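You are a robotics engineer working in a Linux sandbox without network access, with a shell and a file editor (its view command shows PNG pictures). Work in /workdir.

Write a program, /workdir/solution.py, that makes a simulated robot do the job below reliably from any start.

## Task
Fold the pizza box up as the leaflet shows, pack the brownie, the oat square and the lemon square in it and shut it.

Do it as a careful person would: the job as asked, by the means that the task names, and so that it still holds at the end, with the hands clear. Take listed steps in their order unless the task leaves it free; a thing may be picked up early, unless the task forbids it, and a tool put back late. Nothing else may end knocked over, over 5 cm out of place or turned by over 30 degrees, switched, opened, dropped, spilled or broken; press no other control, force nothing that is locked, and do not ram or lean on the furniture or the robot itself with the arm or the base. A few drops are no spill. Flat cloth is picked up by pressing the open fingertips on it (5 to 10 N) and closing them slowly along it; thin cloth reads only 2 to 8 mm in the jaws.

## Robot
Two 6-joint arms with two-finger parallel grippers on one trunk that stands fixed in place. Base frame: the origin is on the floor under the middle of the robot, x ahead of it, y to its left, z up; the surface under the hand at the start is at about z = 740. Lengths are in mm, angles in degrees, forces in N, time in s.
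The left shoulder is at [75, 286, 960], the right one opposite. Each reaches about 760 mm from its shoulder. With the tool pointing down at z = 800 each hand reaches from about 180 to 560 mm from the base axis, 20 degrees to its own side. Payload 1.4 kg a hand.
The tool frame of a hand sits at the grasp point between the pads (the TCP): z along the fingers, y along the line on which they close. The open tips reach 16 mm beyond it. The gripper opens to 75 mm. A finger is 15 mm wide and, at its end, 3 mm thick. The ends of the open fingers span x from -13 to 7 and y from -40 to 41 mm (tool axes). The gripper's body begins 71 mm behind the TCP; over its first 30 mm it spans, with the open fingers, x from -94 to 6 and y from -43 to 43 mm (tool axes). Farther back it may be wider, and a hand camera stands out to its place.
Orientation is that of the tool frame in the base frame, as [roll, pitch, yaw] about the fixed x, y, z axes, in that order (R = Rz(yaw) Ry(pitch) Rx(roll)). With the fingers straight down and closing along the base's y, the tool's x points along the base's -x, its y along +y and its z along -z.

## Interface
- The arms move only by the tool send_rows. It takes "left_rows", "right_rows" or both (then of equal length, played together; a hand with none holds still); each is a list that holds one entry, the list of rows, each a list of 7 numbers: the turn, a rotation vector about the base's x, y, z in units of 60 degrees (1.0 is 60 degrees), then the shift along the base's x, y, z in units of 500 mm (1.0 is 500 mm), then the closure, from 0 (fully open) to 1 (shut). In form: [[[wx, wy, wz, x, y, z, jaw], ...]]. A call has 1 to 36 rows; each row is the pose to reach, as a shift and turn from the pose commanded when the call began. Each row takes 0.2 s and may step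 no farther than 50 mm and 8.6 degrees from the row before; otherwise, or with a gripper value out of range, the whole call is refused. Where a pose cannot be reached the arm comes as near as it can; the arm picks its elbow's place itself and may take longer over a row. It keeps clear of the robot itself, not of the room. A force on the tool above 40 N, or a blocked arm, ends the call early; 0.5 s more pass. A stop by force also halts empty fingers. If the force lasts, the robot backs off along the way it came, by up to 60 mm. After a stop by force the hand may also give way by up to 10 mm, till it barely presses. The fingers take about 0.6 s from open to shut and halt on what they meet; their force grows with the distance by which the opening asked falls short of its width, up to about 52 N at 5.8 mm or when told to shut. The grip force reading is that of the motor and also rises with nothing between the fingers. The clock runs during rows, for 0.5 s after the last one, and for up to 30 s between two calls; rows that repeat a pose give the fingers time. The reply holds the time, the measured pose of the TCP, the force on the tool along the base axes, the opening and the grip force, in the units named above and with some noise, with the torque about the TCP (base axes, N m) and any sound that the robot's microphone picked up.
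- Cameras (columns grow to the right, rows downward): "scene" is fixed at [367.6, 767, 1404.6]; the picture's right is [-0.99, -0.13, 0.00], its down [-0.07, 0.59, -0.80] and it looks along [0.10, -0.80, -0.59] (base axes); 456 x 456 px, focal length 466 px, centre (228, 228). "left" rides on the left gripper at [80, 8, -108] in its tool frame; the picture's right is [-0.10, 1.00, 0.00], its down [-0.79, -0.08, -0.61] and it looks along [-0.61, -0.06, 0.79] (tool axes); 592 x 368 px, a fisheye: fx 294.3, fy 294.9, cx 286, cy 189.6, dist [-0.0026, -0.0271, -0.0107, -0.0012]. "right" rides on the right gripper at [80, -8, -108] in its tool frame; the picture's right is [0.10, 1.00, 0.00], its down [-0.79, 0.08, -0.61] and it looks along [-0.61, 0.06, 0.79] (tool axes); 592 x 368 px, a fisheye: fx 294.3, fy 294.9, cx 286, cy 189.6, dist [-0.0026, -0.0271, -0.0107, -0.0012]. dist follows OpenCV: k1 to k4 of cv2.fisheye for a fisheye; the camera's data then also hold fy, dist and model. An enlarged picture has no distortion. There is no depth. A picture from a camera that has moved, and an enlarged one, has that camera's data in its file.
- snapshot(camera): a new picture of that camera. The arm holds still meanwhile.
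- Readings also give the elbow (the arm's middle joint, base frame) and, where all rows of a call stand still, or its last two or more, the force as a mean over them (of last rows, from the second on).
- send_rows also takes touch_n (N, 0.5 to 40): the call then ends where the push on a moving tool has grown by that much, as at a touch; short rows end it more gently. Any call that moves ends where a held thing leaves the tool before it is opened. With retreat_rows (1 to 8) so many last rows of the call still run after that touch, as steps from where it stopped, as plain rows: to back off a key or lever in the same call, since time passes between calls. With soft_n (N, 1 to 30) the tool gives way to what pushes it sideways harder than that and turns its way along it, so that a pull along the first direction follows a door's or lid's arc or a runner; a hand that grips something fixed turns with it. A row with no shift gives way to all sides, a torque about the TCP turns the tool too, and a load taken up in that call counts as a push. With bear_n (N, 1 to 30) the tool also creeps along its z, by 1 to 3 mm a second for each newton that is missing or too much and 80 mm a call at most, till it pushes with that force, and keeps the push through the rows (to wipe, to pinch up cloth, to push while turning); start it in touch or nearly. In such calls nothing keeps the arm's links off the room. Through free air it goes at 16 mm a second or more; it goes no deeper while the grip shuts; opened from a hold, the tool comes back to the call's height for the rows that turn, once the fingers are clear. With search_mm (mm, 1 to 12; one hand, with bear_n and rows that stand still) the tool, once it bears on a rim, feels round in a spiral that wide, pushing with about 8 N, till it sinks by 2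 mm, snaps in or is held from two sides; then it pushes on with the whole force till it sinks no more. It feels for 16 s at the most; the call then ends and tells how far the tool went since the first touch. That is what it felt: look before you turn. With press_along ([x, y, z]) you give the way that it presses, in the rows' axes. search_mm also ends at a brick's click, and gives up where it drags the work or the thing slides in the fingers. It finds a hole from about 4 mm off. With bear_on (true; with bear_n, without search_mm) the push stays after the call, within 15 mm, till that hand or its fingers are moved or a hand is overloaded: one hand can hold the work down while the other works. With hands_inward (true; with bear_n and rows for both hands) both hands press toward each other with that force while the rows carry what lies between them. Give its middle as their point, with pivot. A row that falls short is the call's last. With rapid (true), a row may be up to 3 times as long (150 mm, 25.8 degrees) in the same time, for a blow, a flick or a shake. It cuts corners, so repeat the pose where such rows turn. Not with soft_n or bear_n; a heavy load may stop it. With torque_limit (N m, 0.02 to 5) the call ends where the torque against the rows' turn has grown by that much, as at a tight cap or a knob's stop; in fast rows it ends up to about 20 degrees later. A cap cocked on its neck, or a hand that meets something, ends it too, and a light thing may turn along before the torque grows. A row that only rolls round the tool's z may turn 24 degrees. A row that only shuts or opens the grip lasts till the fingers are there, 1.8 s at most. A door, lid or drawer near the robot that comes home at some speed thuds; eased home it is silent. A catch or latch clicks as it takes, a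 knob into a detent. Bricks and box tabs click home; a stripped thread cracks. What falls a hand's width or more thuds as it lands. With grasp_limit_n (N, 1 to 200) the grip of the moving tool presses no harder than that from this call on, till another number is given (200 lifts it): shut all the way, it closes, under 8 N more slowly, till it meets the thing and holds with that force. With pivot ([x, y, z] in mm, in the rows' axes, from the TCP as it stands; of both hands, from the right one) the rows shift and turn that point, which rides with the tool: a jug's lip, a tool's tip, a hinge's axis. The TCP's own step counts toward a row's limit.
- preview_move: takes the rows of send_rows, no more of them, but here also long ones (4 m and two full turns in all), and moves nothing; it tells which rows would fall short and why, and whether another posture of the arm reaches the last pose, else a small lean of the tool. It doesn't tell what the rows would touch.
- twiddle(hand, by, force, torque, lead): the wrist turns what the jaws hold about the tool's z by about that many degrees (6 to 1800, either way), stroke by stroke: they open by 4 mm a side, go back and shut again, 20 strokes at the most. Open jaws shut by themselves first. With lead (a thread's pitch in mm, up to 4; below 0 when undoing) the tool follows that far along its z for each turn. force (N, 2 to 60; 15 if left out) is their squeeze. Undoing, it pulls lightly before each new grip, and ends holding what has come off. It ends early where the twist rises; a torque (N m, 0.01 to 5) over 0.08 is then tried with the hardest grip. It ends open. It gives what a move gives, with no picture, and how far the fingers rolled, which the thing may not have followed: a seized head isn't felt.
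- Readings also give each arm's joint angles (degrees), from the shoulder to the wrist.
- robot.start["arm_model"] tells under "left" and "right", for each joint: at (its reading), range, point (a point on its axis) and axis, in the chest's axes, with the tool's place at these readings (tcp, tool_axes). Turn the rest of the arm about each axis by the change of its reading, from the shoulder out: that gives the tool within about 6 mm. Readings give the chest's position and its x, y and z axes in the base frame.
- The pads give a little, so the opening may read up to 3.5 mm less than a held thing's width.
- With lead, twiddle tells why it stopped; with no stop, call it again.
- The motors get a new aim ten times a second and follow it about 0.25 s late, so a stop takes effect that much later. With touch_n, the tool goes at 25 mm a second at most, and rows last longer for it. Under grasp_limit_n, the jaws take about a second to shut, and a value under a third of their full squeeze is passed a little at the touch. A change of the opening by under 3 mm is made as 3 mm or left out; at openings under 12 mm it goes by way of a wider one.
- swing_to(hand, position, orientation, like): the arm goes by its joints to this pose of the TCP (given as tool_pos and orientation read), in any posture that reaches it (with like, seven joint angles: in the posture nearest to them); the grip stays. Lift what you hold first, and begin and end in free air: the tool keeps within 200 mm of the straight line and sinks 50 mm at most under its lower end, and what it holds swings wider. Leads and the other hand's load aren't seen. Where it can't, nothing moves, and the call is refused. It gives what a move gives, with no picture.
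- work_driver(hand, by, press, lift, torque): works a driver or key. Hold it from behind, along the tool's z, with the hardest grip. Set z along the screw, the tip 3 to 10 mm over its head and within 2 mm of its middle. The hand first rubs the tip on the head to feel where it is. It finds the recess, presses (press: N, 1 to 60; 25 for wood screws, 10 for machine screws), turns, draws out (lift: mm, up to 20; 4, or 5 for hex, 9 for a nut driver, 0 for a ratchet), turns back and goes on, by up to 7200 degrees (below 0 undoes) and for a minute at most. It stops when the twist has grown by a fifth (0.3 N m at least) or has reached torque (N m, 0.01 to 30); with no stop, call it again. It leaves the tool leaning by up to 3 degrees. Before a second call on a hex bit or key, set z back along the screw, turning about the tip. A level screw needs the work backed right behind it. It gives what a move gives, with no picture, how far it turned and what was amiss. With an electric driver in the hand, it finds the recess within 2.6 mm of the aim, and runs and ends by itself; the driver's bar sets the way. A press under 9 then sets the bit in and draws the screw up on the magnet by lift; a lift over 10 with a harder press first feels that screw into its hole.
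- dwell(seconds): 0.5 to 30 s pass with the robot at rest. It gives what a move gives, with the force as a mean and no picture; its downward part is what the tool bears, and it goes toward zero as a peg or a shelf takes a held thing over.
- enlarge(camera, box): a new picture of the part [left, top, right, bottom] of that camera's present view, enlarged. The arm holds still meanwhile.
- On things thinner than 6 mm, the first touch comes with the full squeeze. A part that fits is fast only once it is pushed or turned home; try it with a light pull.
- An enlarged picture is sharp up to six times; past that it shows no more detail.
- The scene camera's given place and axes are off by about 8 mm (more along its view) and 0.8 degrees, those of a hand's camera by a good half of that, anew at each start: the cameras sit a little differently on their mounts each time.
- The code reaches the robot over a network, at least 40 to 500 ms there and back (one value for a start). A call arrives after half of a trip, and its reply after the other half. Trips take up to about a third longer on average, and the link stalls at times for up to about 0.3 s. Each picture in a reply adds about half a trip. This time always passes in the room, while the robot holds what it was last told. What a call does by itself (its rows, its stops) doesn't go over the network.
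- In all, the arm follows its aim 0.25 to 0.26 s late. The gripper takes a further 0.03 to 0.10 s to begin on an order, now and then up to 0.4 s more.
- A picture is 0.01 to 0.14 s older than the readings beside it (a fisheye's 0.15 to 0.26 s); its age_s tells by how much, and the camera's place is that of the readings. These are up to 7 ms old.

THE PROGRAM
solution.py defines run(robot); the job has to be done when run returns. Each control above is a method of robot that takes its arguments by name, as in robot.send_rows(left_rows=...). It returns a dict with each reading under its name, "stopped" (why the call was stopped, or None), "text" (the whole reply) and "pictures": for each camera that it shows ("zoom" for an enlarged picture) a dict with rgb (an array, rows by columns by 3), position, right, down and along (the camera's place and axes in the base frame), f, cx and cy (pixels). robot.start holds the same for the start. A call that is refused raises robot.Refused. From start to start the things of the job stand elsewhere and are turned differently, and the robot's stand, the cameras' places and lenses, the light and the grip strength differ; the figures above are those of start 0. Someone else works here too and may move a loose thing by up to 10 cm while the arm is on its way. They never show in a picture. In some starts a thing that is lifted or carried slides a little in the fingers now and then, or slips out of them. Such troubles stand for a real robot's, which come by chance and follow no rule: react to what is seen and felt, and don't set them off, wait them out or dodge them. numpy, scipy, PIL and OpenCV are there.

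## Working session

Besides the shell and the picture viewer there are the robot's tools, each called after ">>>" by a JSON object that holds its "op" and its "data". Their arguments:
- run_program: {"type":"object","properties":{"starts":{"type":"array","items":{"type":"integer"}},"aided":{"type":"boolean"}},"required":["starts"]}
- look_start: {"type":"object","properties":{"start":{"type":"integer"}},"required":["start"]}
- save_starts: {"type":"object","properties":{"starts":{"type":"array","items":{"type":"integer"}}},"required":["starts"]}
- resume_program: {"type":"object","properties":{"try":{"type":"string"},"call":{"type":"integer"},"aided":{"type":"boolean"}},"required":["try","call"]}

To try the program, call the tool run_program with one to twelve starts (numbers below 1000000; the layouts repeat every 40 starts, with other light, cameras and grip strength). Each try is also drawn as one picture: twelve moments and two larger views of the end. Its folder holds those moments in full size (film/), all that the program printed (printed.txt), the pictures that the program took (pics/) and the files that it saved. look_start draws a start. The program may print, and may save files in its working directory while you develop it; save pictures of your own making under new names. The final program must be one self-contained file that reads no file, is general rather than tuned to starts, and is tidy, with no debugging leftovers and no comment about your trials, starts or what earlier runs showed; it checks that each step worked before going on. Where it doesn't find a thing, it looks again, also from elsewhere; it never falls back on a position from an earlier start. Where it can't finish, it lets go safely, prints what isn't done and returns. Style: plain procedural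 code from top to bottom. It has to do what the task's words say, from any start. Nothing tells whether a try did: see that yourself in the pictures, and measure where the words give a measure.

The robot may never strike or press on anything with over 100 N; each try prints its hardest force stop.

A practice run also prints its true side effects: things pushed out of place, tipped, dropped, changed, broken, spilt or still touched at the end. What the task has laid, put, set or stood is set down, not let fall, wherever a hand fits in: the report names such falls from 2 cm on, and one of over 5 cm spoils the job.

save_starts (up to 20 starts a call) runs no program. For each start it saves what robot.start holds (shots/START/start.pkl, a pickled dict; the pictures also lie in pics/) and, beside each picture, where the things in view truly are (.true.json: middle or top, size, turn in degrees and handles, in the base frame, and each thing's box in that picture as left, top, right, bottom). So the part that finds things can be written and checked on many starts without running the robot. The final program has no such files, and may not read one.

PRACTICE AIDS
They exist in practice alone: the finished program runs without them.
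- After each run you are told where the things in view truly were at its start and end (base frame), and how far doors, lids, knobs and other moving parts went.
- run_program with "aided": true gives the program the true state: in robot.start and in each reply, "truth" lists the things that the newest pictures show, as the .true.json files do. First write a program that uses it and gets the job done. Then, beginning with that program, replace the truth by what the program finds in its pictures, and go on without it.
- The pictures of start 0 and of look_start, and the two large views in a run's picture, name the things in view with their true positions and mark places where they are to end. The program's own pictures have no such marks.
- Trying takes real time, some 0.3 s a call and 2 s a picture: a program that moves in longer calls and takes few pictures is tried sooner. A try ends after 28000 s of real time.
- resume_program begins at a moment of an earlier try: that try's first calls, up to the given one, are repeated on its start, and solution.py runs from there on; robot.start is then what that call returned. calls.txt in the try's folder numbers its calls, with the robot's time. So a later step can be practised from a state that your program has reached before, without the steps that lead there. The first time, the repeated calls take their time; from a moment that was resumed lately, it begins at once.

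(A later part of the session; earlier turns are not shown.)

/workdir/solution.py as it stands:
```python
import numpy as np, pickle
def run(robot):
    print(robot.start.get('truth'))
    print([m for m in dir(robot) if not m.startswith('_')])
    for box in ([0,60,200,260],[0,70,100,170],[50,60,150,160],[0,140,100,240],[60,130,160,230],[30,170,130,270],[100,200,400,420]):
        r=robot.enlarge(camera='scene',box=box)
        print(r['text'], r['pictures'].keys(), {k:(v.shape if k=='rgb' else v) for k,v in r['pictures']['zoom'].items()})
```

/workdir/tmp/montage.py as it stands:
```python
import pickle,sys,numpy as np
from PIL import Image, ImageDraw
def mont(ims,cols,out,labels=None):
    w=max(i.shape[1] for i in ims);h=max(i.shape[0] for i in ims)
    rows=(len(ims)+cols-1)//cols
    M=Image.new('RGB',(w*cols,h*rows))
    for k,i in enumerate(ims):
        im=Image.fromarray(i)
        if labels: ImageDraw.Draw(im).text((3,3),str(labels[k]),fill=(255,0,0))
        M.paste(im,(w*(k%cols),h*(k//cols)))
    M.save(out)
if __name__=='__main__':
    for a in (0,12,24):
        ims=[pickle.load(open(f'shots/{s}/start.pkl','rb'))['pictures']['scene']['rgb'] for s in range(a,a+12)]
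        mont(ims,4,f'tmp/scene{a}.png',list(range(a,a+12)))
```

>>> {"op": "run_program", "data": {"starts": [5], "aided": true}}

```text
start 5: the program ran to its end; ended at 1 s after 7 calls; force stops 0; side effects: none; picture: runs/003_start5/film.png
truly, at the start (base frame, mm): pizza box middle [356.0, 114.0, 741.0], turned -95.0 degrees; brownie middle [549.0, -105.0, 761.0], turned 153.0 degrees; pizza box inside top [357.0, 114.0, 743.0], turned -95.0 degrees; oat square middle [503.0, -183.0, 761.0], turned 143.0 degrees; lemon square middle [458.0, -260.0, 761.0], turned 152.0 degrees; pizza box right side middle [346.0, 14.0, 741.0], turned to 0.0 degrees (shut 90.0, open 0.0); pizza box front wall middle [251.0, 124.0, 741.0], turned to -0.0 degrees (shut 90.0, open 0.0); pizza box right front ear middle [239.0, 25.0, 741.0], turned to -0.0 degrees (shut 90.0, open 0.0); pizza box wall top middle [224.0, 126.0, 741.0], turned to -0.0 degrees (shut 90.0, open 0.0); serving board middle [503.0, -183.0, 746.0], turned 149.0 degrees; pizza box inner wall middle [198.0, 129.0, 741.0], turned to -0.0 degrees (shut 90.0, open 0.0); pizza box back wall middle [460.0, 104.0, 741.0], turned to -0.0 degrees (shut 90.0, open 0.0); pizza box left side middle [365.0, 214.0, 741.0], turned to -0.0 degrees (shut 90.0, open 0.0); pizza box right back ear middle [450.0, 4.0, 741.0], turned to 0.0 degrees (shut 90.0, open 0.0); pizza box left front ear middle [258.0, 224.0, 741.0], turned to -0.0 degrees (shut 90.0, open 0.0); pizza box left back ear middle [469.0, 203.0, 741.0], turned to 0.0 degrees (shut 90.0, open 0.0)
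truly, at the end (base frame, mm): pizza box middle [356.0, 114.0, 741.0], turned -95.0 degrees; brownie middle [549.0, -105.0, 761.0], turned 153.0 degrees; pizza box inside top [357.0, 114.0, 743.0], turned -95.0 degrees; oat square middle [503.0, -183.0, 761.0], turned 143.0 degrees; lemon square middle [458.0, -260.0, 761.0], turned 152.0 degrees; pizza box right side middle [346.0, 14.0, 741.0], turned to 0.0 degrees (shut 90.0, open 0.0); pizza box front wall middle [251.0, 124.0, 741.0], turned to -0.0 degrees (shut 90.0, open 0.0); pizza box right front ear middle [239.0, 25.0, 741.0], turned to -0.0 degrees (shut 90.0, open 0.0); pizza box wall top middle [224.0, 126.0, 741.0], turned to -0.0 degrees (shut 90.0, open 0.0); serving board middle [503.0, -183.0, 746.0], turned 149.0 degrees; pizza box inner wall middle [198.0, 129.0, 741.0], turned to -0.0 degrees (shut 90.0, open 0.0); pizza box back wall middle [460.0, 104.0, 741.0], turned to -0.0 degrees (shut 90.0, open 0.0); pizza box left side middle [365.0, 214.0, 741.0], turned to -0.0 degrees (shut 90.0, open 0.0); pizza box right back ear middle [450.0, 4.0, 741.0], turned to 0.0 degrees (shut 90.0, open 0.0); pizza box left front ear middle [258.0, 224.0, 741.0], turned to -0.0 degrees (shut 90.0, open 0.0); pizza box left back ear middle [469.0, 203.0, 741.0], turned to 0.0 degrees (shut 90.0, open 0.0)
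truly, parts that move: pizza box right side turns from 90 (shut) to 0 (open) degrees: 0 at the start, 0 to 0 on the way, 0 at the end; pizza box front wall turns from 90 (shut) to 0 (open) degrees: -0 at the start, -0 to -0 on the way, -0 at the end; pizza box right front ear turns from 90 (shut) to 0 (open) degrees: -0 at the start, -0 to -0 on the way, -0 at the end; pizza box wall top turns from 90 (shut) to 0 (open) degrees: -0 at the start, -0 to -0 on the way, -0 at the end; pizza box inner wall turns from 90 (shut) to 0 (open) degrees: -0 at the start, -0 to -0 on the way, -0 at the end; pizza box back wall turns from 90 (shut) to 0 (open) degrees: -0 at the start, -0 to -0 on the way, -0 at the end; pizza box left side turns from 90 (shut) to 0 (open) degrees: -0 at the start, -0 to -0 on the way, -0 at the end; pizza box right back ear turns from 90 (shut) to 0 (open) degrees: 0 at the start, 0 to 0 on the way, 0 at the end
me': 'pizza box left back ear', 'centre': [469.0, 203.0, 741.0], 'handles': [[488.0, 192.0, 741.0]], 'moves': 'turns', 'axis': [-0.1, -1.0, 0.0], 'pivot': [443.0, 207.0, 741.0], 'now': 0.0, 'shut_open': [90.0, 0.0]}]
['Refused', 'start']
2.28 times; it has an f, cx and cy of its own dict_keys(['zoom']) {'position': array([ 252.5, 1015.2, 1542. ]), 'right': array([-0.9783, -0.207 ,  0.    ]), 'down': array([-0.116 ,  0.5484, -0.8281]), 'along': array([ 0.1714, -0.8102, -0.5606]), 'f': 1428.2, 'cx': 519.8, 'cy': 383.0, 'age_s': 0.092, 'rgb': (456, 456, 3)}
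4.56 times; it has an f, cx and cy of its own dict_keys(['zoom']) {'position': array([ 252.5, 1015.2, 1542. ]), 'right': array([-0.9783, -0.207 ,  0.    ]), 'down': array([-0.116 ,  0.5484, -0.8281]), 'along': array([ 0.1714, -0.8102, -0.5606]), 'f': 2856.5, 'cx': 1039.7, 'cy': 720.5, 'age_s': 0.092, 'rgb': (456, 456, 3)}
4.56 times; it has an f, cx and cy of its own dict_keys(['zoom']) {'position': array([ 252.5, 1015.2, 1542. ]), 'right': array([-0.9783, -0.207 ,  0.    ]), 'down': array([-0.116 ,  0.5484, -0.8281]), 'along': array([ 0.1714, -0.8102, -0.5606]), 'f': 2856.5, 'cx': 811.7, 'cy': 766.1, 'age_s': 0.102, 'rgb': (456, 456, 3)}
4.56 times; it has an f, cx and cy of its own dict_keys(['zoom']) {'position': array([ 252.5, 1015.2, 1542. ]), 'right': array([-0.9783, -0.207 ,  0.    ]), 'down': array([-0.116 ,  0.5484, -0.8281]), 'along': array([ 0.1714, -0.8102, -0.5606]), 'f': 2856.5, 'cx': 1039.7, 'cy': 401.3, 'age_s': 0.079, 'rgb': (456, 456, 3)}
4.56 times; it has an f, cx and cy of its own dict_keys(['zoom']) {'position': array([ 252.5, 1015.2, 1542. ]), 'right': array([-0.9783, -0.207 ,  0.    ]), 'down': array([-0.116 ,  0.5484, -0.8281]), 'along': array([ 0.1714, -0.8102, -0.5606]), 'f': 2856.5, 'cx': 766.1, 'cy': 446.9, 'age_s': 0.089, 'rgb': (456, 456, 3)}
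4.56 times; it has an f, cx and cy of its own dict_keys(['zoom']) {'position': array([ 252.5, 1015.2, 1542. ]), 'right': array([-0.9783, -0.207 ,  0.    ]), 'down': array([-0.116 ,  0.5484, -0.8281]), 'along': array([ 0.1714, -0.8102, -0.5606]), 'f': 2856.5, 'cx': 902.9, 'cy': 264.5, 'age_s': 0.109, 'rgb': (456, 456, 3)}
1.52 times; it has an f, cx and cy of its own dict_keys(['zoom']) {'position': array([ 252.5, 1015.2, 1542. ]), 'right': array([-0.9783, -0.207 ,  0.    ]), 'down': array([-0.116 ,  0.5484, -0.8281]), 'along': array([ 0.1714, -0.8102, -0.5606]), 'f': 952.2, 'cx': 194.6, 'cy': 109.4, 'age_s': 0.109, 'rgb': (456, 456, 3)}
```

```bash
cd /workdir; ls -R runs/003_start5; cat runs/003_start5/calls.txt; python3 - <<'E'
import sys; sys.path.insert(0,'tmp')
from montage import *
import glob
fs=sorted(glob.glob('runs/003_start5/pics/*zoom*.png'))
ims=[np.array(Image.open(f).convert('RGB').resize((684,684),Image.LANCZOS)) for f in fs]
mont(ims[1:],3,'tmp/a.png')
E
```

```text
runs/003_start5:
calls.txt
film
film.png
pics
printed.txt
solution.py

runs/003_start5/film:
00_0s.png
01_0s.png
02_0s.png
03_0s.png
04_0s.png
05_0s.png
06_1s.png
07_1s.png
08_1s.png
09_1s.png
10_1s.png
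11_1s.png

runs/003_start5/pics:
000_left.json
000_left.png
000_right.json
000_right.png
000_scene.json
000_scene.png
001_zoom.json
001_zoom.png
002_zoom.json
002_zoom.png
003_zoom.json
003_zoom.png
004_zoom.json
004_zoom.png
005_zoom.json
005_zoom.png
006_zoom.json
006_zoom.png
007_zoom.json
007_zoom.png
1 0.1 s enlarge
2 0.2 s enlarge
3 0.3 s enlarge
4 0.4 s enlarge
5 0.5 s enlarge
6 0.6 s enlarge
7 0.7 s enlarge
```

View /workdir/tmp/a.png

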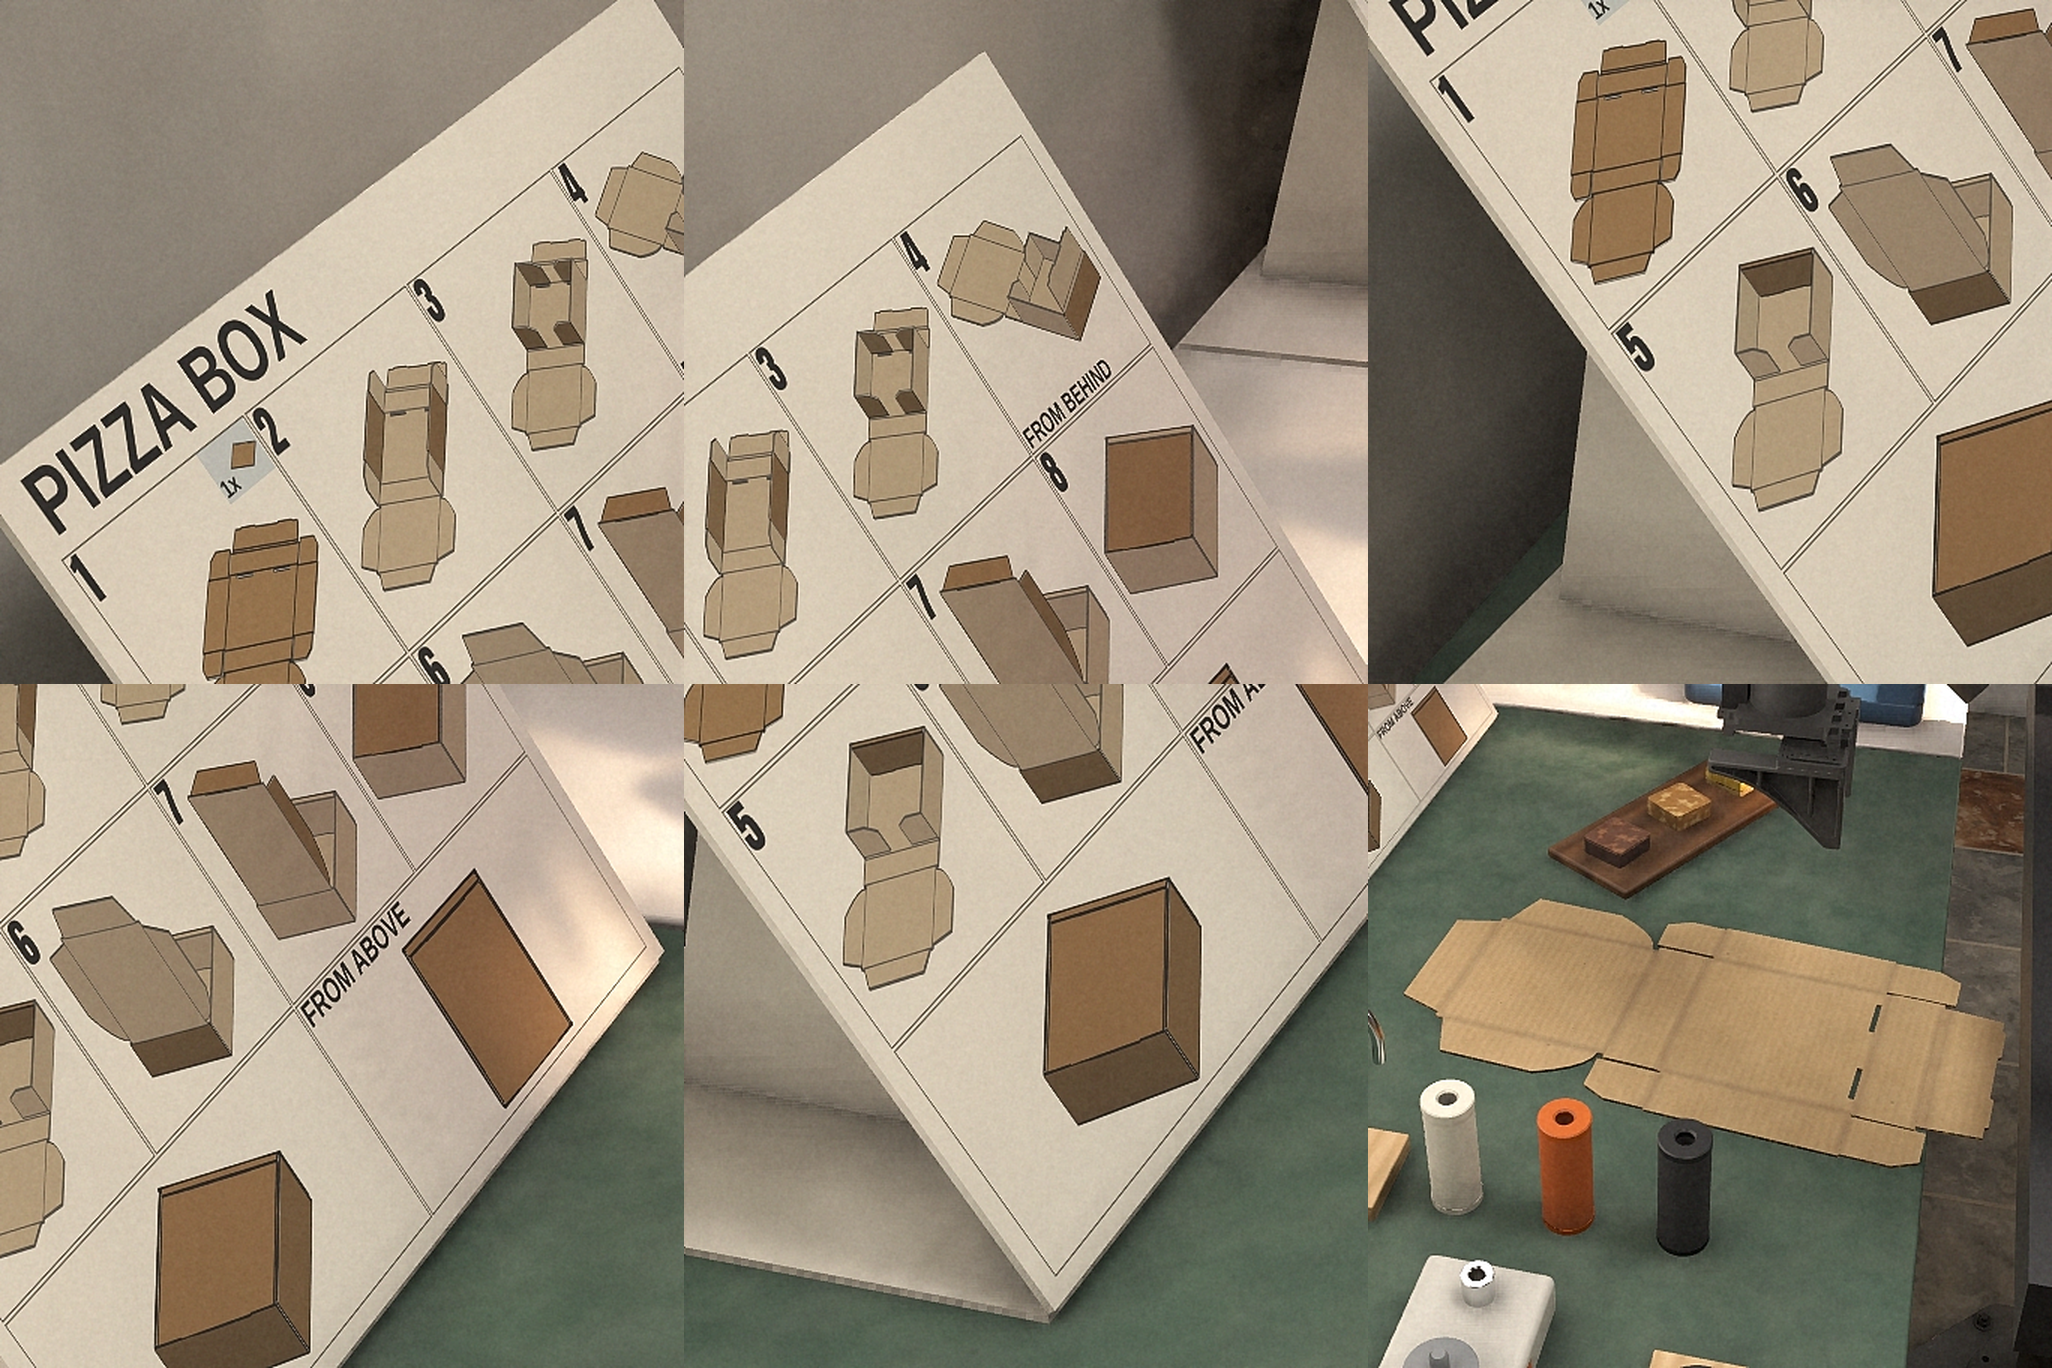

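```bash
cd /workdir; python3 -c "
import numpy,scipy,cv2,PIL;print(numpy.__version__,scipy.__version__,cv2.__version__,PIL.__version__)"; which gcc g++ cc; python3 - <<'E'
import json,pickle,numpy as np,collections
acc=collections.defaultdict(list)
for s in range(40):
    T={}
    for c in ('scene','left','right'):
        for t in json.load(open(f'/workdir/shots/{s}/pics/000_{c}.true.json'))['things']: T[t['name']]=t
    b=T['pizza box']; a=np.radians(b['yaw']); R=np.array([[np.cos(a),np.sin(a),0],[-np.sin(a),np.cos(a),0],[0,0,1]])
    for n,t in T.items():
        if n.startswith('pizza'):
            for k in ('centre','pivot','top'):
                if k in t: acc[n,k].append(R@(np.array(t[k])-b['centre']))
            if 'handles' in t: acc[n,'h'].append(R@(np.array(t['handles'][0])-b['centre']))
            if 'axis' in t: acc[n,'ax'].append(R@np.array(t['axis']))
    st=pickle.load(open(f'/workdir/shots/{s}/start.pkl','rb'))
    if s<14: print(s,st['left_tool_pos'],st['right_tool_pos'],st['chest position'],st['pictures']['scene']['position'],st['pictures']['scene']['f'],st['pictures']['left']['f'],st['pictures']['left']['cx'],b['foot_top_z'])
for k in sorted(acc): print(k,len(acc[k]),np.round(np.mean(acc[k],0),1))
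E
```

```text
2.3.5 1.16.1 4.12.0 12.3.0
0 [264.3, 70.2, 988.0] [314.7, -236.4, 1013.6] [-0.0, -0.1, 960.0] [ 367.6  767.  1404.6] 465.8 294.3 286.0 [740.0, 743.0]
1 [316.5, 103.9, 952.4] [263.9, -465.8, 973.7] [-0.2, 0.1, 959.9] [ 326.9  678.5 1901. ] 626.4 294.3 286.0 [740.0, 743.0]
2 [317.5, 99.7, 952.2] [313.1, -537.0, 952.4] [0.1, 0.0, 959.8] [ 300.8  645.2 1479.7] 444.5 294.3 286.0 [740.0, 743.0]
3 [333.4, 214.6, 987.6] [280.9, -438.9, 986.4] [-0.1, 0.2, 960.1] [ 178.3 -587.3 1606.2] 451.2 294.3 286.0 [740.0, 743.0]
4 [296.0, 157.7, 999.9] [277.5, -439.1, 997.4] [0.0, -0.1, 960.1] [  79.9 -450.8 1646.6] 436.4 294.3 286.0 [740.0, 743.0]
5 [323.9, 76.1, 953.0] [374.5, -218.0, 951.4] [0.0, 0.1, 960.0] [ 252.5 1015.2 1542. ] 626.4 294.3 286.0 [740.0, 743.0]
6 [367.9, 238.6, 951.7] [270.1, -36.4, 951.7] [0.1, -0.1, 960.1] [ 269.6  768.6 1422.6] 557.3 294.3 286.0 [740.0, 743.0]
7 [322.0, 85.7, 953.0] [295.2, -557.5, 952.4] [0.1, 0.1, 960.0] [  92.1  632.4 1401.1] 483.5 294.3 286.0 [740.0, 743.0]
8 [303.8, 136.4, 993.1] [259.6, -464.6, 1014.1] [0.0, 0.1, 959.8] [ 295.6  507.4 1504.8] 438.8 294.3 286.0 [740.0, 743.0]
9 [343.9, 194.6, 977.2] [262.1, -67.2, 1003.3] [0.1, 0.0, 959.9] [ -20.7  861.5 1785.4] 583.1 294.3 286.0 [740.0, 743.0]
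10 [307.4, 129.8, 1008.2] [314.6, -106.4, 951.3] [0.1, -0.1, 959.9] [  56.6  700.9 1365.1] 447.6 294.3 286.0 [740.0, 743.0]
11 [281.1, 180.1, 1020.4] [349.7, -490.6, 951.6] [0.0, -0.0, 960.0] [ 297.2  719.5 1394.9] 439.1 294.3 286.0 [740.0, 743.0]
12 [326.3, 78.1, 952.3] [308.2, -246.7, 951.5] [0.0, 0.1, 960.0] [  72.6  681.7 1731. ] 626.4 294.3 286.0 [740.0, 743.0]
13 [254.5, 103.9, 1012.6] [304.7, -131.5, 973.0] [0.1, 0.0, 960.1] [ 179.4  779.4 1365.6] 536.7 294.3 286.0 [740.0, 743.0]
('pizza box', 'centre') 40 [0. 0. 0.]
('pizza box back wall', 'ax') 37 [ 1. -0.  0.]
('pizza box back wall', 'centre') 37 [  0.  105.3   0. ]
('pizza box back wall', 'pivot') 37 [ 0.1 81.6  0. ]
('pizza box front wall', 'ax') 40 [-1.  0.  0.]
('pizza box front wall', 'centre') 40 [ 1.000e-01 -1.053e+02  0.000e+00]
('pizza box front wall', 'pivot') 40 [  0.  -81.6   0. ]
('pizza box inner wall', 'ax') 35 [-1.  0.  0.]
('pizza box inner wall', 'centre') 35 [  -0.  -158.7    0. ]
('pizza box inner wall', 'h') 35 [   0.  -173.7    0. ]
('pizza box inner wall', 'pivot') 35 [  -0.  -135.3    0. ]
('pizza box inside', 'top') 40 [0.1 1.7 2. ]
('pizza box left back ear', 'ax') 27 [ 1. -0.  0.]
('pizza box left back ear', 'centre') 27 [-99.7 104.7   0. ]
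('pizza box left back ear', 'h') 27 [-90.2 124.8   0. ]
('pizza box left back ear', 'pivot') 27 [-100.5   78.2    0. ]
('pizza box left front ear', 'ax') 39 [-1.  0.  0.]
('pizza box left front ear', 'centre') 39 [-100.  -107.4    0. ]
('pizza box left front ear', 'h') 39 [ -90.4 -130.1    0. ]
('pizza box left front ear', 'pivot') 39 [-100.6  -78.2    0. ]
('pizza box left lid wing', 'ax') 1 [0. 1. 0.]
('pizza box left lid wing', 'centre') 1 [-90.8 208.1   0. ]
('pizza box left lid wing', 'h') 1 [-104.   219.6    0. ]
('pizza box left lid wing', 'pivot') 1 [-72.1 205.8   0. ]
('pizza box left side', 'ax') 40 [0. 1. 0.]
('pizza box left side', 'centre') 40 [-100.1    0.     0. ]
('pizza box left side', 'pivot') 40 [-76.4   0.1   0. ]
('pizza box lid', 'ax') 4 [1. 0. 0.]
('pizza box lid', 'centre') 4 [ -0.8 205.7   0. ]
('pizza box lid', 'pivot') 4 [ -0.  128.9   0. ]
('pizza box right back ear', 'ax') 28 [ 1. -0.  0.]
('pizza box right back ear', 'centre') 28 [ 99.8 104.7   0. ]
('pizza box right back ear', 'h') 28 [ 95.6 124.8   0. ]
('pizza box right back ear', 'pivot') 28 [100.7  78.3   0. ]
('pizza box right front ear', 'ax') 37 [-1.  0.  0.]
('pizza box right front ear', 'centre') 37 [ 100.  -107.3    0. ]
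('pizza box right front ear', 'h') 37 [  95.8 -130.2    0. ]
('pizza box right front ear', 'pivot') 37 [100.8 -78.2   0. ]
('pizza box right lid wing', 'ax') 4 [ 0. -1.  0.]
('pizza box right lid wing', 'centre') 4 [ 89.  208.9   0. ]
('pizza box right lid wing', 'h') 4 [101.6 219.8   0. ]
('pizza box right lid wing', 'pivot') 4 [ 70.9 206.2   0. ]
('pizza box right side', 'ax') 40 [-0. -1.  0.]
('pizza box right side', 'centre') 40 [1.002e+02 1.000e-01 0.000e+00]
('pizza box right side', 'pivot') 40 [76.6 -0.   0. ]
('pizza box wall top', 'ax') 38 [-1.  0.  0.]
('pizza box wall top', 'centre') 38 [   0.  -132.1    0. ]
('pizza box wall top', 'pivot') 38 [ 1.000e-01 -1.286e+02  0.000e+00]which: no gcc in (/usr/local/sbin:/usr/local/bin:/usr/sbin:/usr/bin:/sbin:/bin)
which: no g++ in (/usr/local/sbin:/usr/local/bin:/usr/sbin:/usr/bin:/sbin:/bin)
which: no cc in (/usr/local/sbin:/usr/local/bin:/usr/sbin:/usr/bin:/sbin:/bin)
```

```bash
cd /workdir; mkdir -p dev; cat > dev/lib0.py <<'E'
import numpy as np, pickle, time
from scipy.spatial.transform import Rotation as Rot
np.set_printoptions(precision=1,suppress=True,linewidth=160)
def rx(a): return Rot.from_euler('x',a,degrees=True).as_matrix()
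def ry(a): return Rot.from_euler('y',a,degrees=True).as_matrix()
def rz(a): return Rot.from_euler('z',a,degrees=True).as_matrix()
DOWN=np.diag([-1.,1,-1])
S={}
LOG=[]
def init(robot):
    S['robot']=robot; S['last']=robot.start
    for h in('left','right'):
        S[h]=dict(p=np.array(robot.start[h+'_tool_pos']),R=Rot.from_euler('xyz',robot.start[h+'_orientation'],degrees=True).as_matrix(),j=1-robot.start[h+'_gripper_width']/75)
        S[h]['j']=float(np.clip(S[h]['j'],0,1))
def keep(r,tag=''):
    if 'left_tool_pos' in r: S['last']=r
    LOG.append((tag,r,{h:dict(S[h]) for h in ('left','right')})); return r
def save(): pickle.dump(LOG,open('log.pkl','wb'))
def move(left=None,right=None,step=40,astep=8,hold=0,**kw):
    goals={h:g for h,g in(('left',left),('right',right)) if g is not None}
    n=1;d={}
    for h,(p,R,j) in goals.items():
        p=S[h]['p'] if p is None else np.array(p,float); R=S[h]['R'] if R is None else R; j=S[h]['j'] if j is None else j
        d[h]=(p-S[h]['p'],Rot.from_matrix(R@S[h]['R'].T).as_rotvec(degrees=True),j,p,R)
        n=max(n,int(np.ceil(max(np.linalg.norm(d[h][0])/step,np.linalg.norm(d[h][1])/astep))))
    a={}
    for h,(dp,w,j,p,R) in d.items():
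        a[h+'_rows']=[[[*(w*min(k/n,1)/60),*(dp*min(k/n,1)/500),j] for k in range(1,n+1+hold)]]
        S[h].update(p=p,R=R,j=j)
    return keep(S['robot'].send_rows(**a,**kw),'move')
def snap(c): return keep(S['robot'].snapshot(camera=c),'snap')
def zoom(c,box): return keep(S['robot'].enlarge(camera=c,box=[int(b) for b in box]),'zoom')
def proj(cam,P):
    d=np.array(P)-cam['position']; z=d@cam['along']
    return np.array([cam['cx']+cam['f']*(d@cam['right'])/z,cam['cy']+cam['f']*(d@cam['down'])/z])
def zoom_at(P,mm):
    cam=S['robot'].start['pictures']['scene']; u=proj(cam,P); r=cam['f']*mm/2/((np.array(P)-cam['position'])@cam['along'])
    u=np.clip(u,r,456-r)
    return zoom('scene',[u[0]-r,u[1]-r,u[0]+r,u[1]+r])
E
cat dev/lib0.py > solution.py; cat >> solution.py <<'E'
def run(robot):
    init(robot)
    r=move(right=([380,-250,900],DOWN,0))
    print(r['text']); print(r.keys(), r['pictures'].keys())
    for p,R in (([356,114,960],DOWN),([420,114,930],DOWN),([250,114,900],DOWN),([520,114,900],DOWN),([356,114,850],DOWN),([356,114,850],rz(-60)@DOWN),([356,114,850],rz(30)@DOWN),([356,114,850],ry(-45)@DOWN),([356,114,850],rx(-45)@DOWN)):
        r=move(left=(p,R,0),hold=2)
        print(p,r['left_tool_pos'],r['left_orientation'],r['left_force'],r['left_joint angles'],r['stopped'],r['time'])
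        snap('left')
        zoom('left',[100,0,500,368])
    p=np.array([356,114,850])
    for R,j in ((DOWN,0),(DOWN,1),(rz(-80)@DOWN,1),(rz(-80)@DOWN,0)):
        r=move(left=(p,R,j),hold=4)
        zoom_at(p+[0,0,70],330);zoom_at(p+[0,0,20],160)
        snap('left')
    save()
E
```

```text
(no output)
```

>>> {"op": "run_program", "data": {"starts": [5], "aided": true}}

```text
start 5: the program ran to its end; ended at 34 s after 44 calls; force stops 0; side effects: none; picture: runs/004_start5/film.png
truly, at the start (base frame, mm): pizza box middle [356.0, 114.0, 741.0], turned -95.0 degrees; brownie middle [549.0, -105.0, 761.0], turned 153.0 degrees; pizza box inside top [357.0, 114.0, 743.0], turned -95.0 degrees; oat square middle [503.0, -183.0, 761.0], turned 143.0 degrees; lemon square middle [458.0, -260.0, 761.0], turned 152.0 degrees; pizza box right side middle [346.0, 14.0, 741.0], turned to 0.0 degrees (shut 90.0, open 0.0); pizza box front wall middle [251.0, 124.0, 741.0], turned to -0.0 degrees (shut 90.0, open 0.0); pizza box right front ear middle [239.0, 25.0, 741.0], turned to -0.0 degrees (shut 90.0, open 0.0); pizza box wall top middle [224.0, 126.0, 741.0], turned to -0.0 degrees (shut 90.0, open 0.0); serving board middle [503.0, -183.0, 746.0], turned 149.0 degrees; pizza box inner wall middle [198.0, 129.0, 741.0], turned to -0.0 degrees (shut 90.0, open 0.0); pizza box back wall middle [460.0, 104.0, 741.0], turned to -0.0 degrees (shut 90.0, open 0.0); pizza box left side middle [365.0, 214.0, 741.0], turned to -0.0 degrees (shut 90.0, open 0.0); pizza box right back ear middle [450.0, 4.0, 741.0], turned to 0.0 degrees (shut 90.0, open 0.0); pizza box left front ear middle [258.0, 224.0, 741.0], turned to -0.0 degrees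 (shut 90.0, open 0.0); pizza box left back ear middle [469.0, 203.0, 741.0], turned to 0.0 degrees (shut 90.0, open 0.0)
truly, at the end (base frame, mm): pizza box middle [356.0, 114.0, 741.0], turned -95.0 degrees; brownie middle [549.0, -105.0, 761.0], turned 153.0 degrees; pizza box inside top [357.0, 114.0, 743.0], turned -95.0 degrees; oat square middle [503.0, -183.0, 761.0], turned 143.0 degrees; lemon square middle [458.0, -260.0, 761.0], turned 152.0 degrees; pizza box front wall middle [251.0, 124.0, 741.0], turned to -0.0 degrees (shut 90.0, open 0.0); pizza box wall top middle [224.0, 126.0, 741.0], turned to -0.0 degrees (shut 90.0, open 0.0); pizza box left side middle [365.0, 214.0, 741.0], turned to -0.0 degrees (shut 90.0, open 0.0); pizza box right side middle [346.0, 14.0, 741.0], turned to 0.0 degrees (shut 90.0, open 0.0); pizza box left front ear middle [258.0, 224.0, 741.0], turned to -0.0 degrees (shut 90.0, open 0.0); pizza box inner wall middle [198.0, 129.0, 741.0], turned to -0.0 degrees (shut 90.0, open 0.0); pizza box right front ear middle [239.0, 25.0, 741.0], turned to -0.0 degrees (shut 90.0, open 0.0); pizza box back wall middle [460.0, 104.0, 741.0], turned to -0.0 degrees (shut 90.0, open 0.0); pizza box left back ear middle [469.0, 203.0, 741.0], turned to 0.0 degrees (shut 90.0, open 0.0); pizza box right back ear middle [450.0, 4.0, 741.0], turned to 0.0 degrees (shut 90.0, open 0.0); serving board middle [503.0, -183.0, 746.0], turned 149.0 degrees
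truly, parts that move: pizza box right side turns from 90 (shut) to 0 (open) degrees: 0 at the start, 0 to 0 on the way, 0 at the end; pizza box front wall turns from 90 (shut) to 0 (open) degrees: -0 at the start, -0 to -0 on the way, -0 at the end; pizza box right front ear turns from 90 (shut) to 0 (open) degrees: -0 at the start, -0 to -0 on the way, -0 at the end; pizza box wall top turns from 90 (shut) to 0 (open) degrees: -0 at the start, -0 to -0 on the way, -0 at the end; pizza box inner wall turns from 90 (shut) to 0 (open) degrees: -0 at the start, -0 to -0 on the way, -0 at the end; pizza box back wall turns from 90 (shut) to 0 (open) degrees: -0 at the start, -0 to -0 on the way, -0 at the end; pizza box left side turns from 90 (shut) to 0 (open) degrees: -0 at the start, -0 to -0 on the way, -0 at the end; pizza box right back ear turns from 90 (shut) to 0 (open) degrees: 0 at the start, 0 to 0 on the way, 0 at the end
time: 1.0
left_tool_pos: [323.9, 76.2, 953.0]
left_orientation: [-179.2, 0.0, 179.7]
left_force: [0.0, 0.2, -0.4]
left_ft_torque: [0.02, 0.0, 0.0]
left_gripper_width: 75.0
left_gripper_force: 0.0
left_joint angles: [35.8, 23.9, 0.0, 81.7, 73.9, 89.4, 35.5]
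left_elbow: [163.0, 226.3, 1200.9]
right_tool_pos: [381.3, -246.8, 905.9]
right_orientation: [179.5, 0.8, 179.8]
right_force: [1.1, 1.4, 1.3]
right_ft_torque: [0.04, 0.06, -0.02]
right_gripper_width: 75.0
right_gripper_force: 0.1
right_joint angles: [8.1, 22.2, 0.0, 94.7, 62.2, 89.7, 8.3]
right_elbow: [179.0, -283.0, 1203.9]
right joints allow a turn about the tool's z of: [110.0, -130.0]
chest position: [0.0, 0.1, 960.0]
chest axes: [[1.0, 0.0, 0.0], [0.0, 1.0, 0.0], [0.0, 0.0, 1.0]]
dict_keys(['stopped', 'text', 'time', 'left_tool_pos', 'left_orientation', 'left_force', 'left_ft_torque', 'left_gripper_width', 'left_gripper_force', 'left_joint angles', 'left_elbow', 'right_tool_pos', 'right_orientation', 'right_force', 'right_ft_torque', 'right_gripper_width', 'right_gripper_force', 'right_joint angles', 'right_elbow', "right joints allow a turn about the tool's z of", 'chest position', 'chest axes', 'truth', 'pictures']) dict_keys([])
[356, 114, 960] [353.4, 111.5, 960.9] [-179.5, 0.2, -179.8] [-3.5, 2.3, -0.5] [29.0, 25.2, 0.0, 78.0, 76.4, 89.6, 29.2] None 2.4
[420, 114, 930] [418.1, 111.8, 932.0] [-179.4, 0.5, -179.9] [-4.9, 0.9, -0.2] [24.9, 39.9, 0.0, 61.6, 77.9, 89.7, 25.1] None 4.0
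[250, 114, 900] [251.1, 112.6, 899.1] [180.0, -0.8, 179.8] [2.0, -1.2, -0.2] [38.3, 9.8, 0.0, 112.9, 58.0, 89.5, 38.1] None 6.2
[520, 114, 900] [480.6, 112.9, 900.0] [-179.5, 0.7, -179.9] [4.5, -1.2, 1.0] [21.8, 60.9, 0.0, 30.9, 87.4, 89.8, 22.0] None 8.4
[356, 114, 850] [317.0, 117.8, 848.0] [-179.9, -0.5, 179.9] [3.6, -1.0, 0.6] [31.0, 24.1, 0.0, 106.3, 50.0, 89.6, 30.9] None 10.6
[356, 114, 850] [319.0, 114.3, 849.5] [-179.9, 0.4, 120.8] [1.6, 0.3, -0.4] [38.3, 24.8, 0.0, 104.7, 50.2, 89.8, -20.9] None 13.4
[356, 114, 850] [316.8, 114.7, 846.5] [179.5, -0.3, -150.4] [1.4, -1.7, -0.6] [29.0, 21.7, 0.0, 110.2, 48.7, 90.0, 58.6] None 17.0
[356, 114, 850] [318.0, 114.4, 847.3] [-179.5, 44.6, -179.7] [1.6, -1.8, -0.5] [46.9, 0.3, 0.0, 144.7, 0.9, 120.6, 37.4] None 19.6
[356, 114, 850] [317.0, 115.3, 849.8] [-135.4, 0.5, -179.7] [-1.5, 0.4, 1.5] [12.8, 18.5, 0.0, 127.6, 20.9, 47.0, 18.0] None 22.4
```

```bash
cd /workdir; cat > dev/m.py <<'E'
#!/usr/bin/env python3
# usage: m.py out cols scale files...
import sys,numpy as np,os
from PIL import Image, ImageDraw
out,cols,scale=sys.argv[1],int(sys.argv[2]),float(sys.argv[3]); fs=sys.argv[4:]
ims=[Image.open(f).convert('RGB') for f in fs]
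ims=[i.resize((int(i.width*scale),int(i.height*scale)),Image.LANCZOS) for i in ims]
w=max(i.width for i in ims);h=max(i.height for i in ims)
M=Image.new('RGB',(w*cols,h*((len(ims)+cols-1)//cols)))
for k,im in enumerate(ims):
    ImageDraw.Draw(im).text((3,3),os.path.basename(fs[k])[:-4],fill=(255,255,0))
    M.paste(im,(w*(k%cols),h*(k//cols)))
M.save(out)
E
chmod +x dev/m.py; ls runs/004_start5 runs/004_start5/pics | tr '\n' ' '; cd runs/004_start5/pics; ../../../dev/m.py /workdir/tmp/a.png 4 1 $(ls *zoom.png | tail -8); ../../../dev/m.py /workdir/tmp/b.png 3 1 $(ls *left.png | tail -13| head -12)
```

```text
runs/004_start5: calls.txt film film.png log.pkl pics printed.txt solution.py  runs/004_start5/pics: 000_left.json 000_left.png 000_right.json 000_right.png 000_scene.json 000_scene.png 003_left.json 003_left.png 004_zoom.json 004_zoom.png 006_left.json 006_left.png 007_zoom.json 007_zoom.png 010_left.json 010_left.png 011_zoom.json 011_zoom.png 013_left.json 013_left.png 014_zoom.json 014_zoom.png 016_left.json 016_left.png 017_zoom.json 017_zoom.png 020_left.json 020_left.png 021_zoom.json 021_zoom.png 023_left.json 023_left.png 024_zoom.json 024_zoom.png 027_left.json 027_left.png 028_zoom.json 028_zoom.png 030_left.json 030_left.png 031_zoom.json 031_zoom.png 034_zoom.json 034_zoom.png 035_zoom.json 035_zoom.png 036_left.json 036_left.png 038_zoom.json 038_zoom.png 039_zoom.json 039_zoom.png 040_left.json 040_left.png 043_zoom.json 043_zoom.png 044_zoom.json 044_zoom.png 045_left.json 045_left.png 047_zoom.json 047_zoom.png 048_zoom.json 048_zoom.png 049_left.json 049_left.png 
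```

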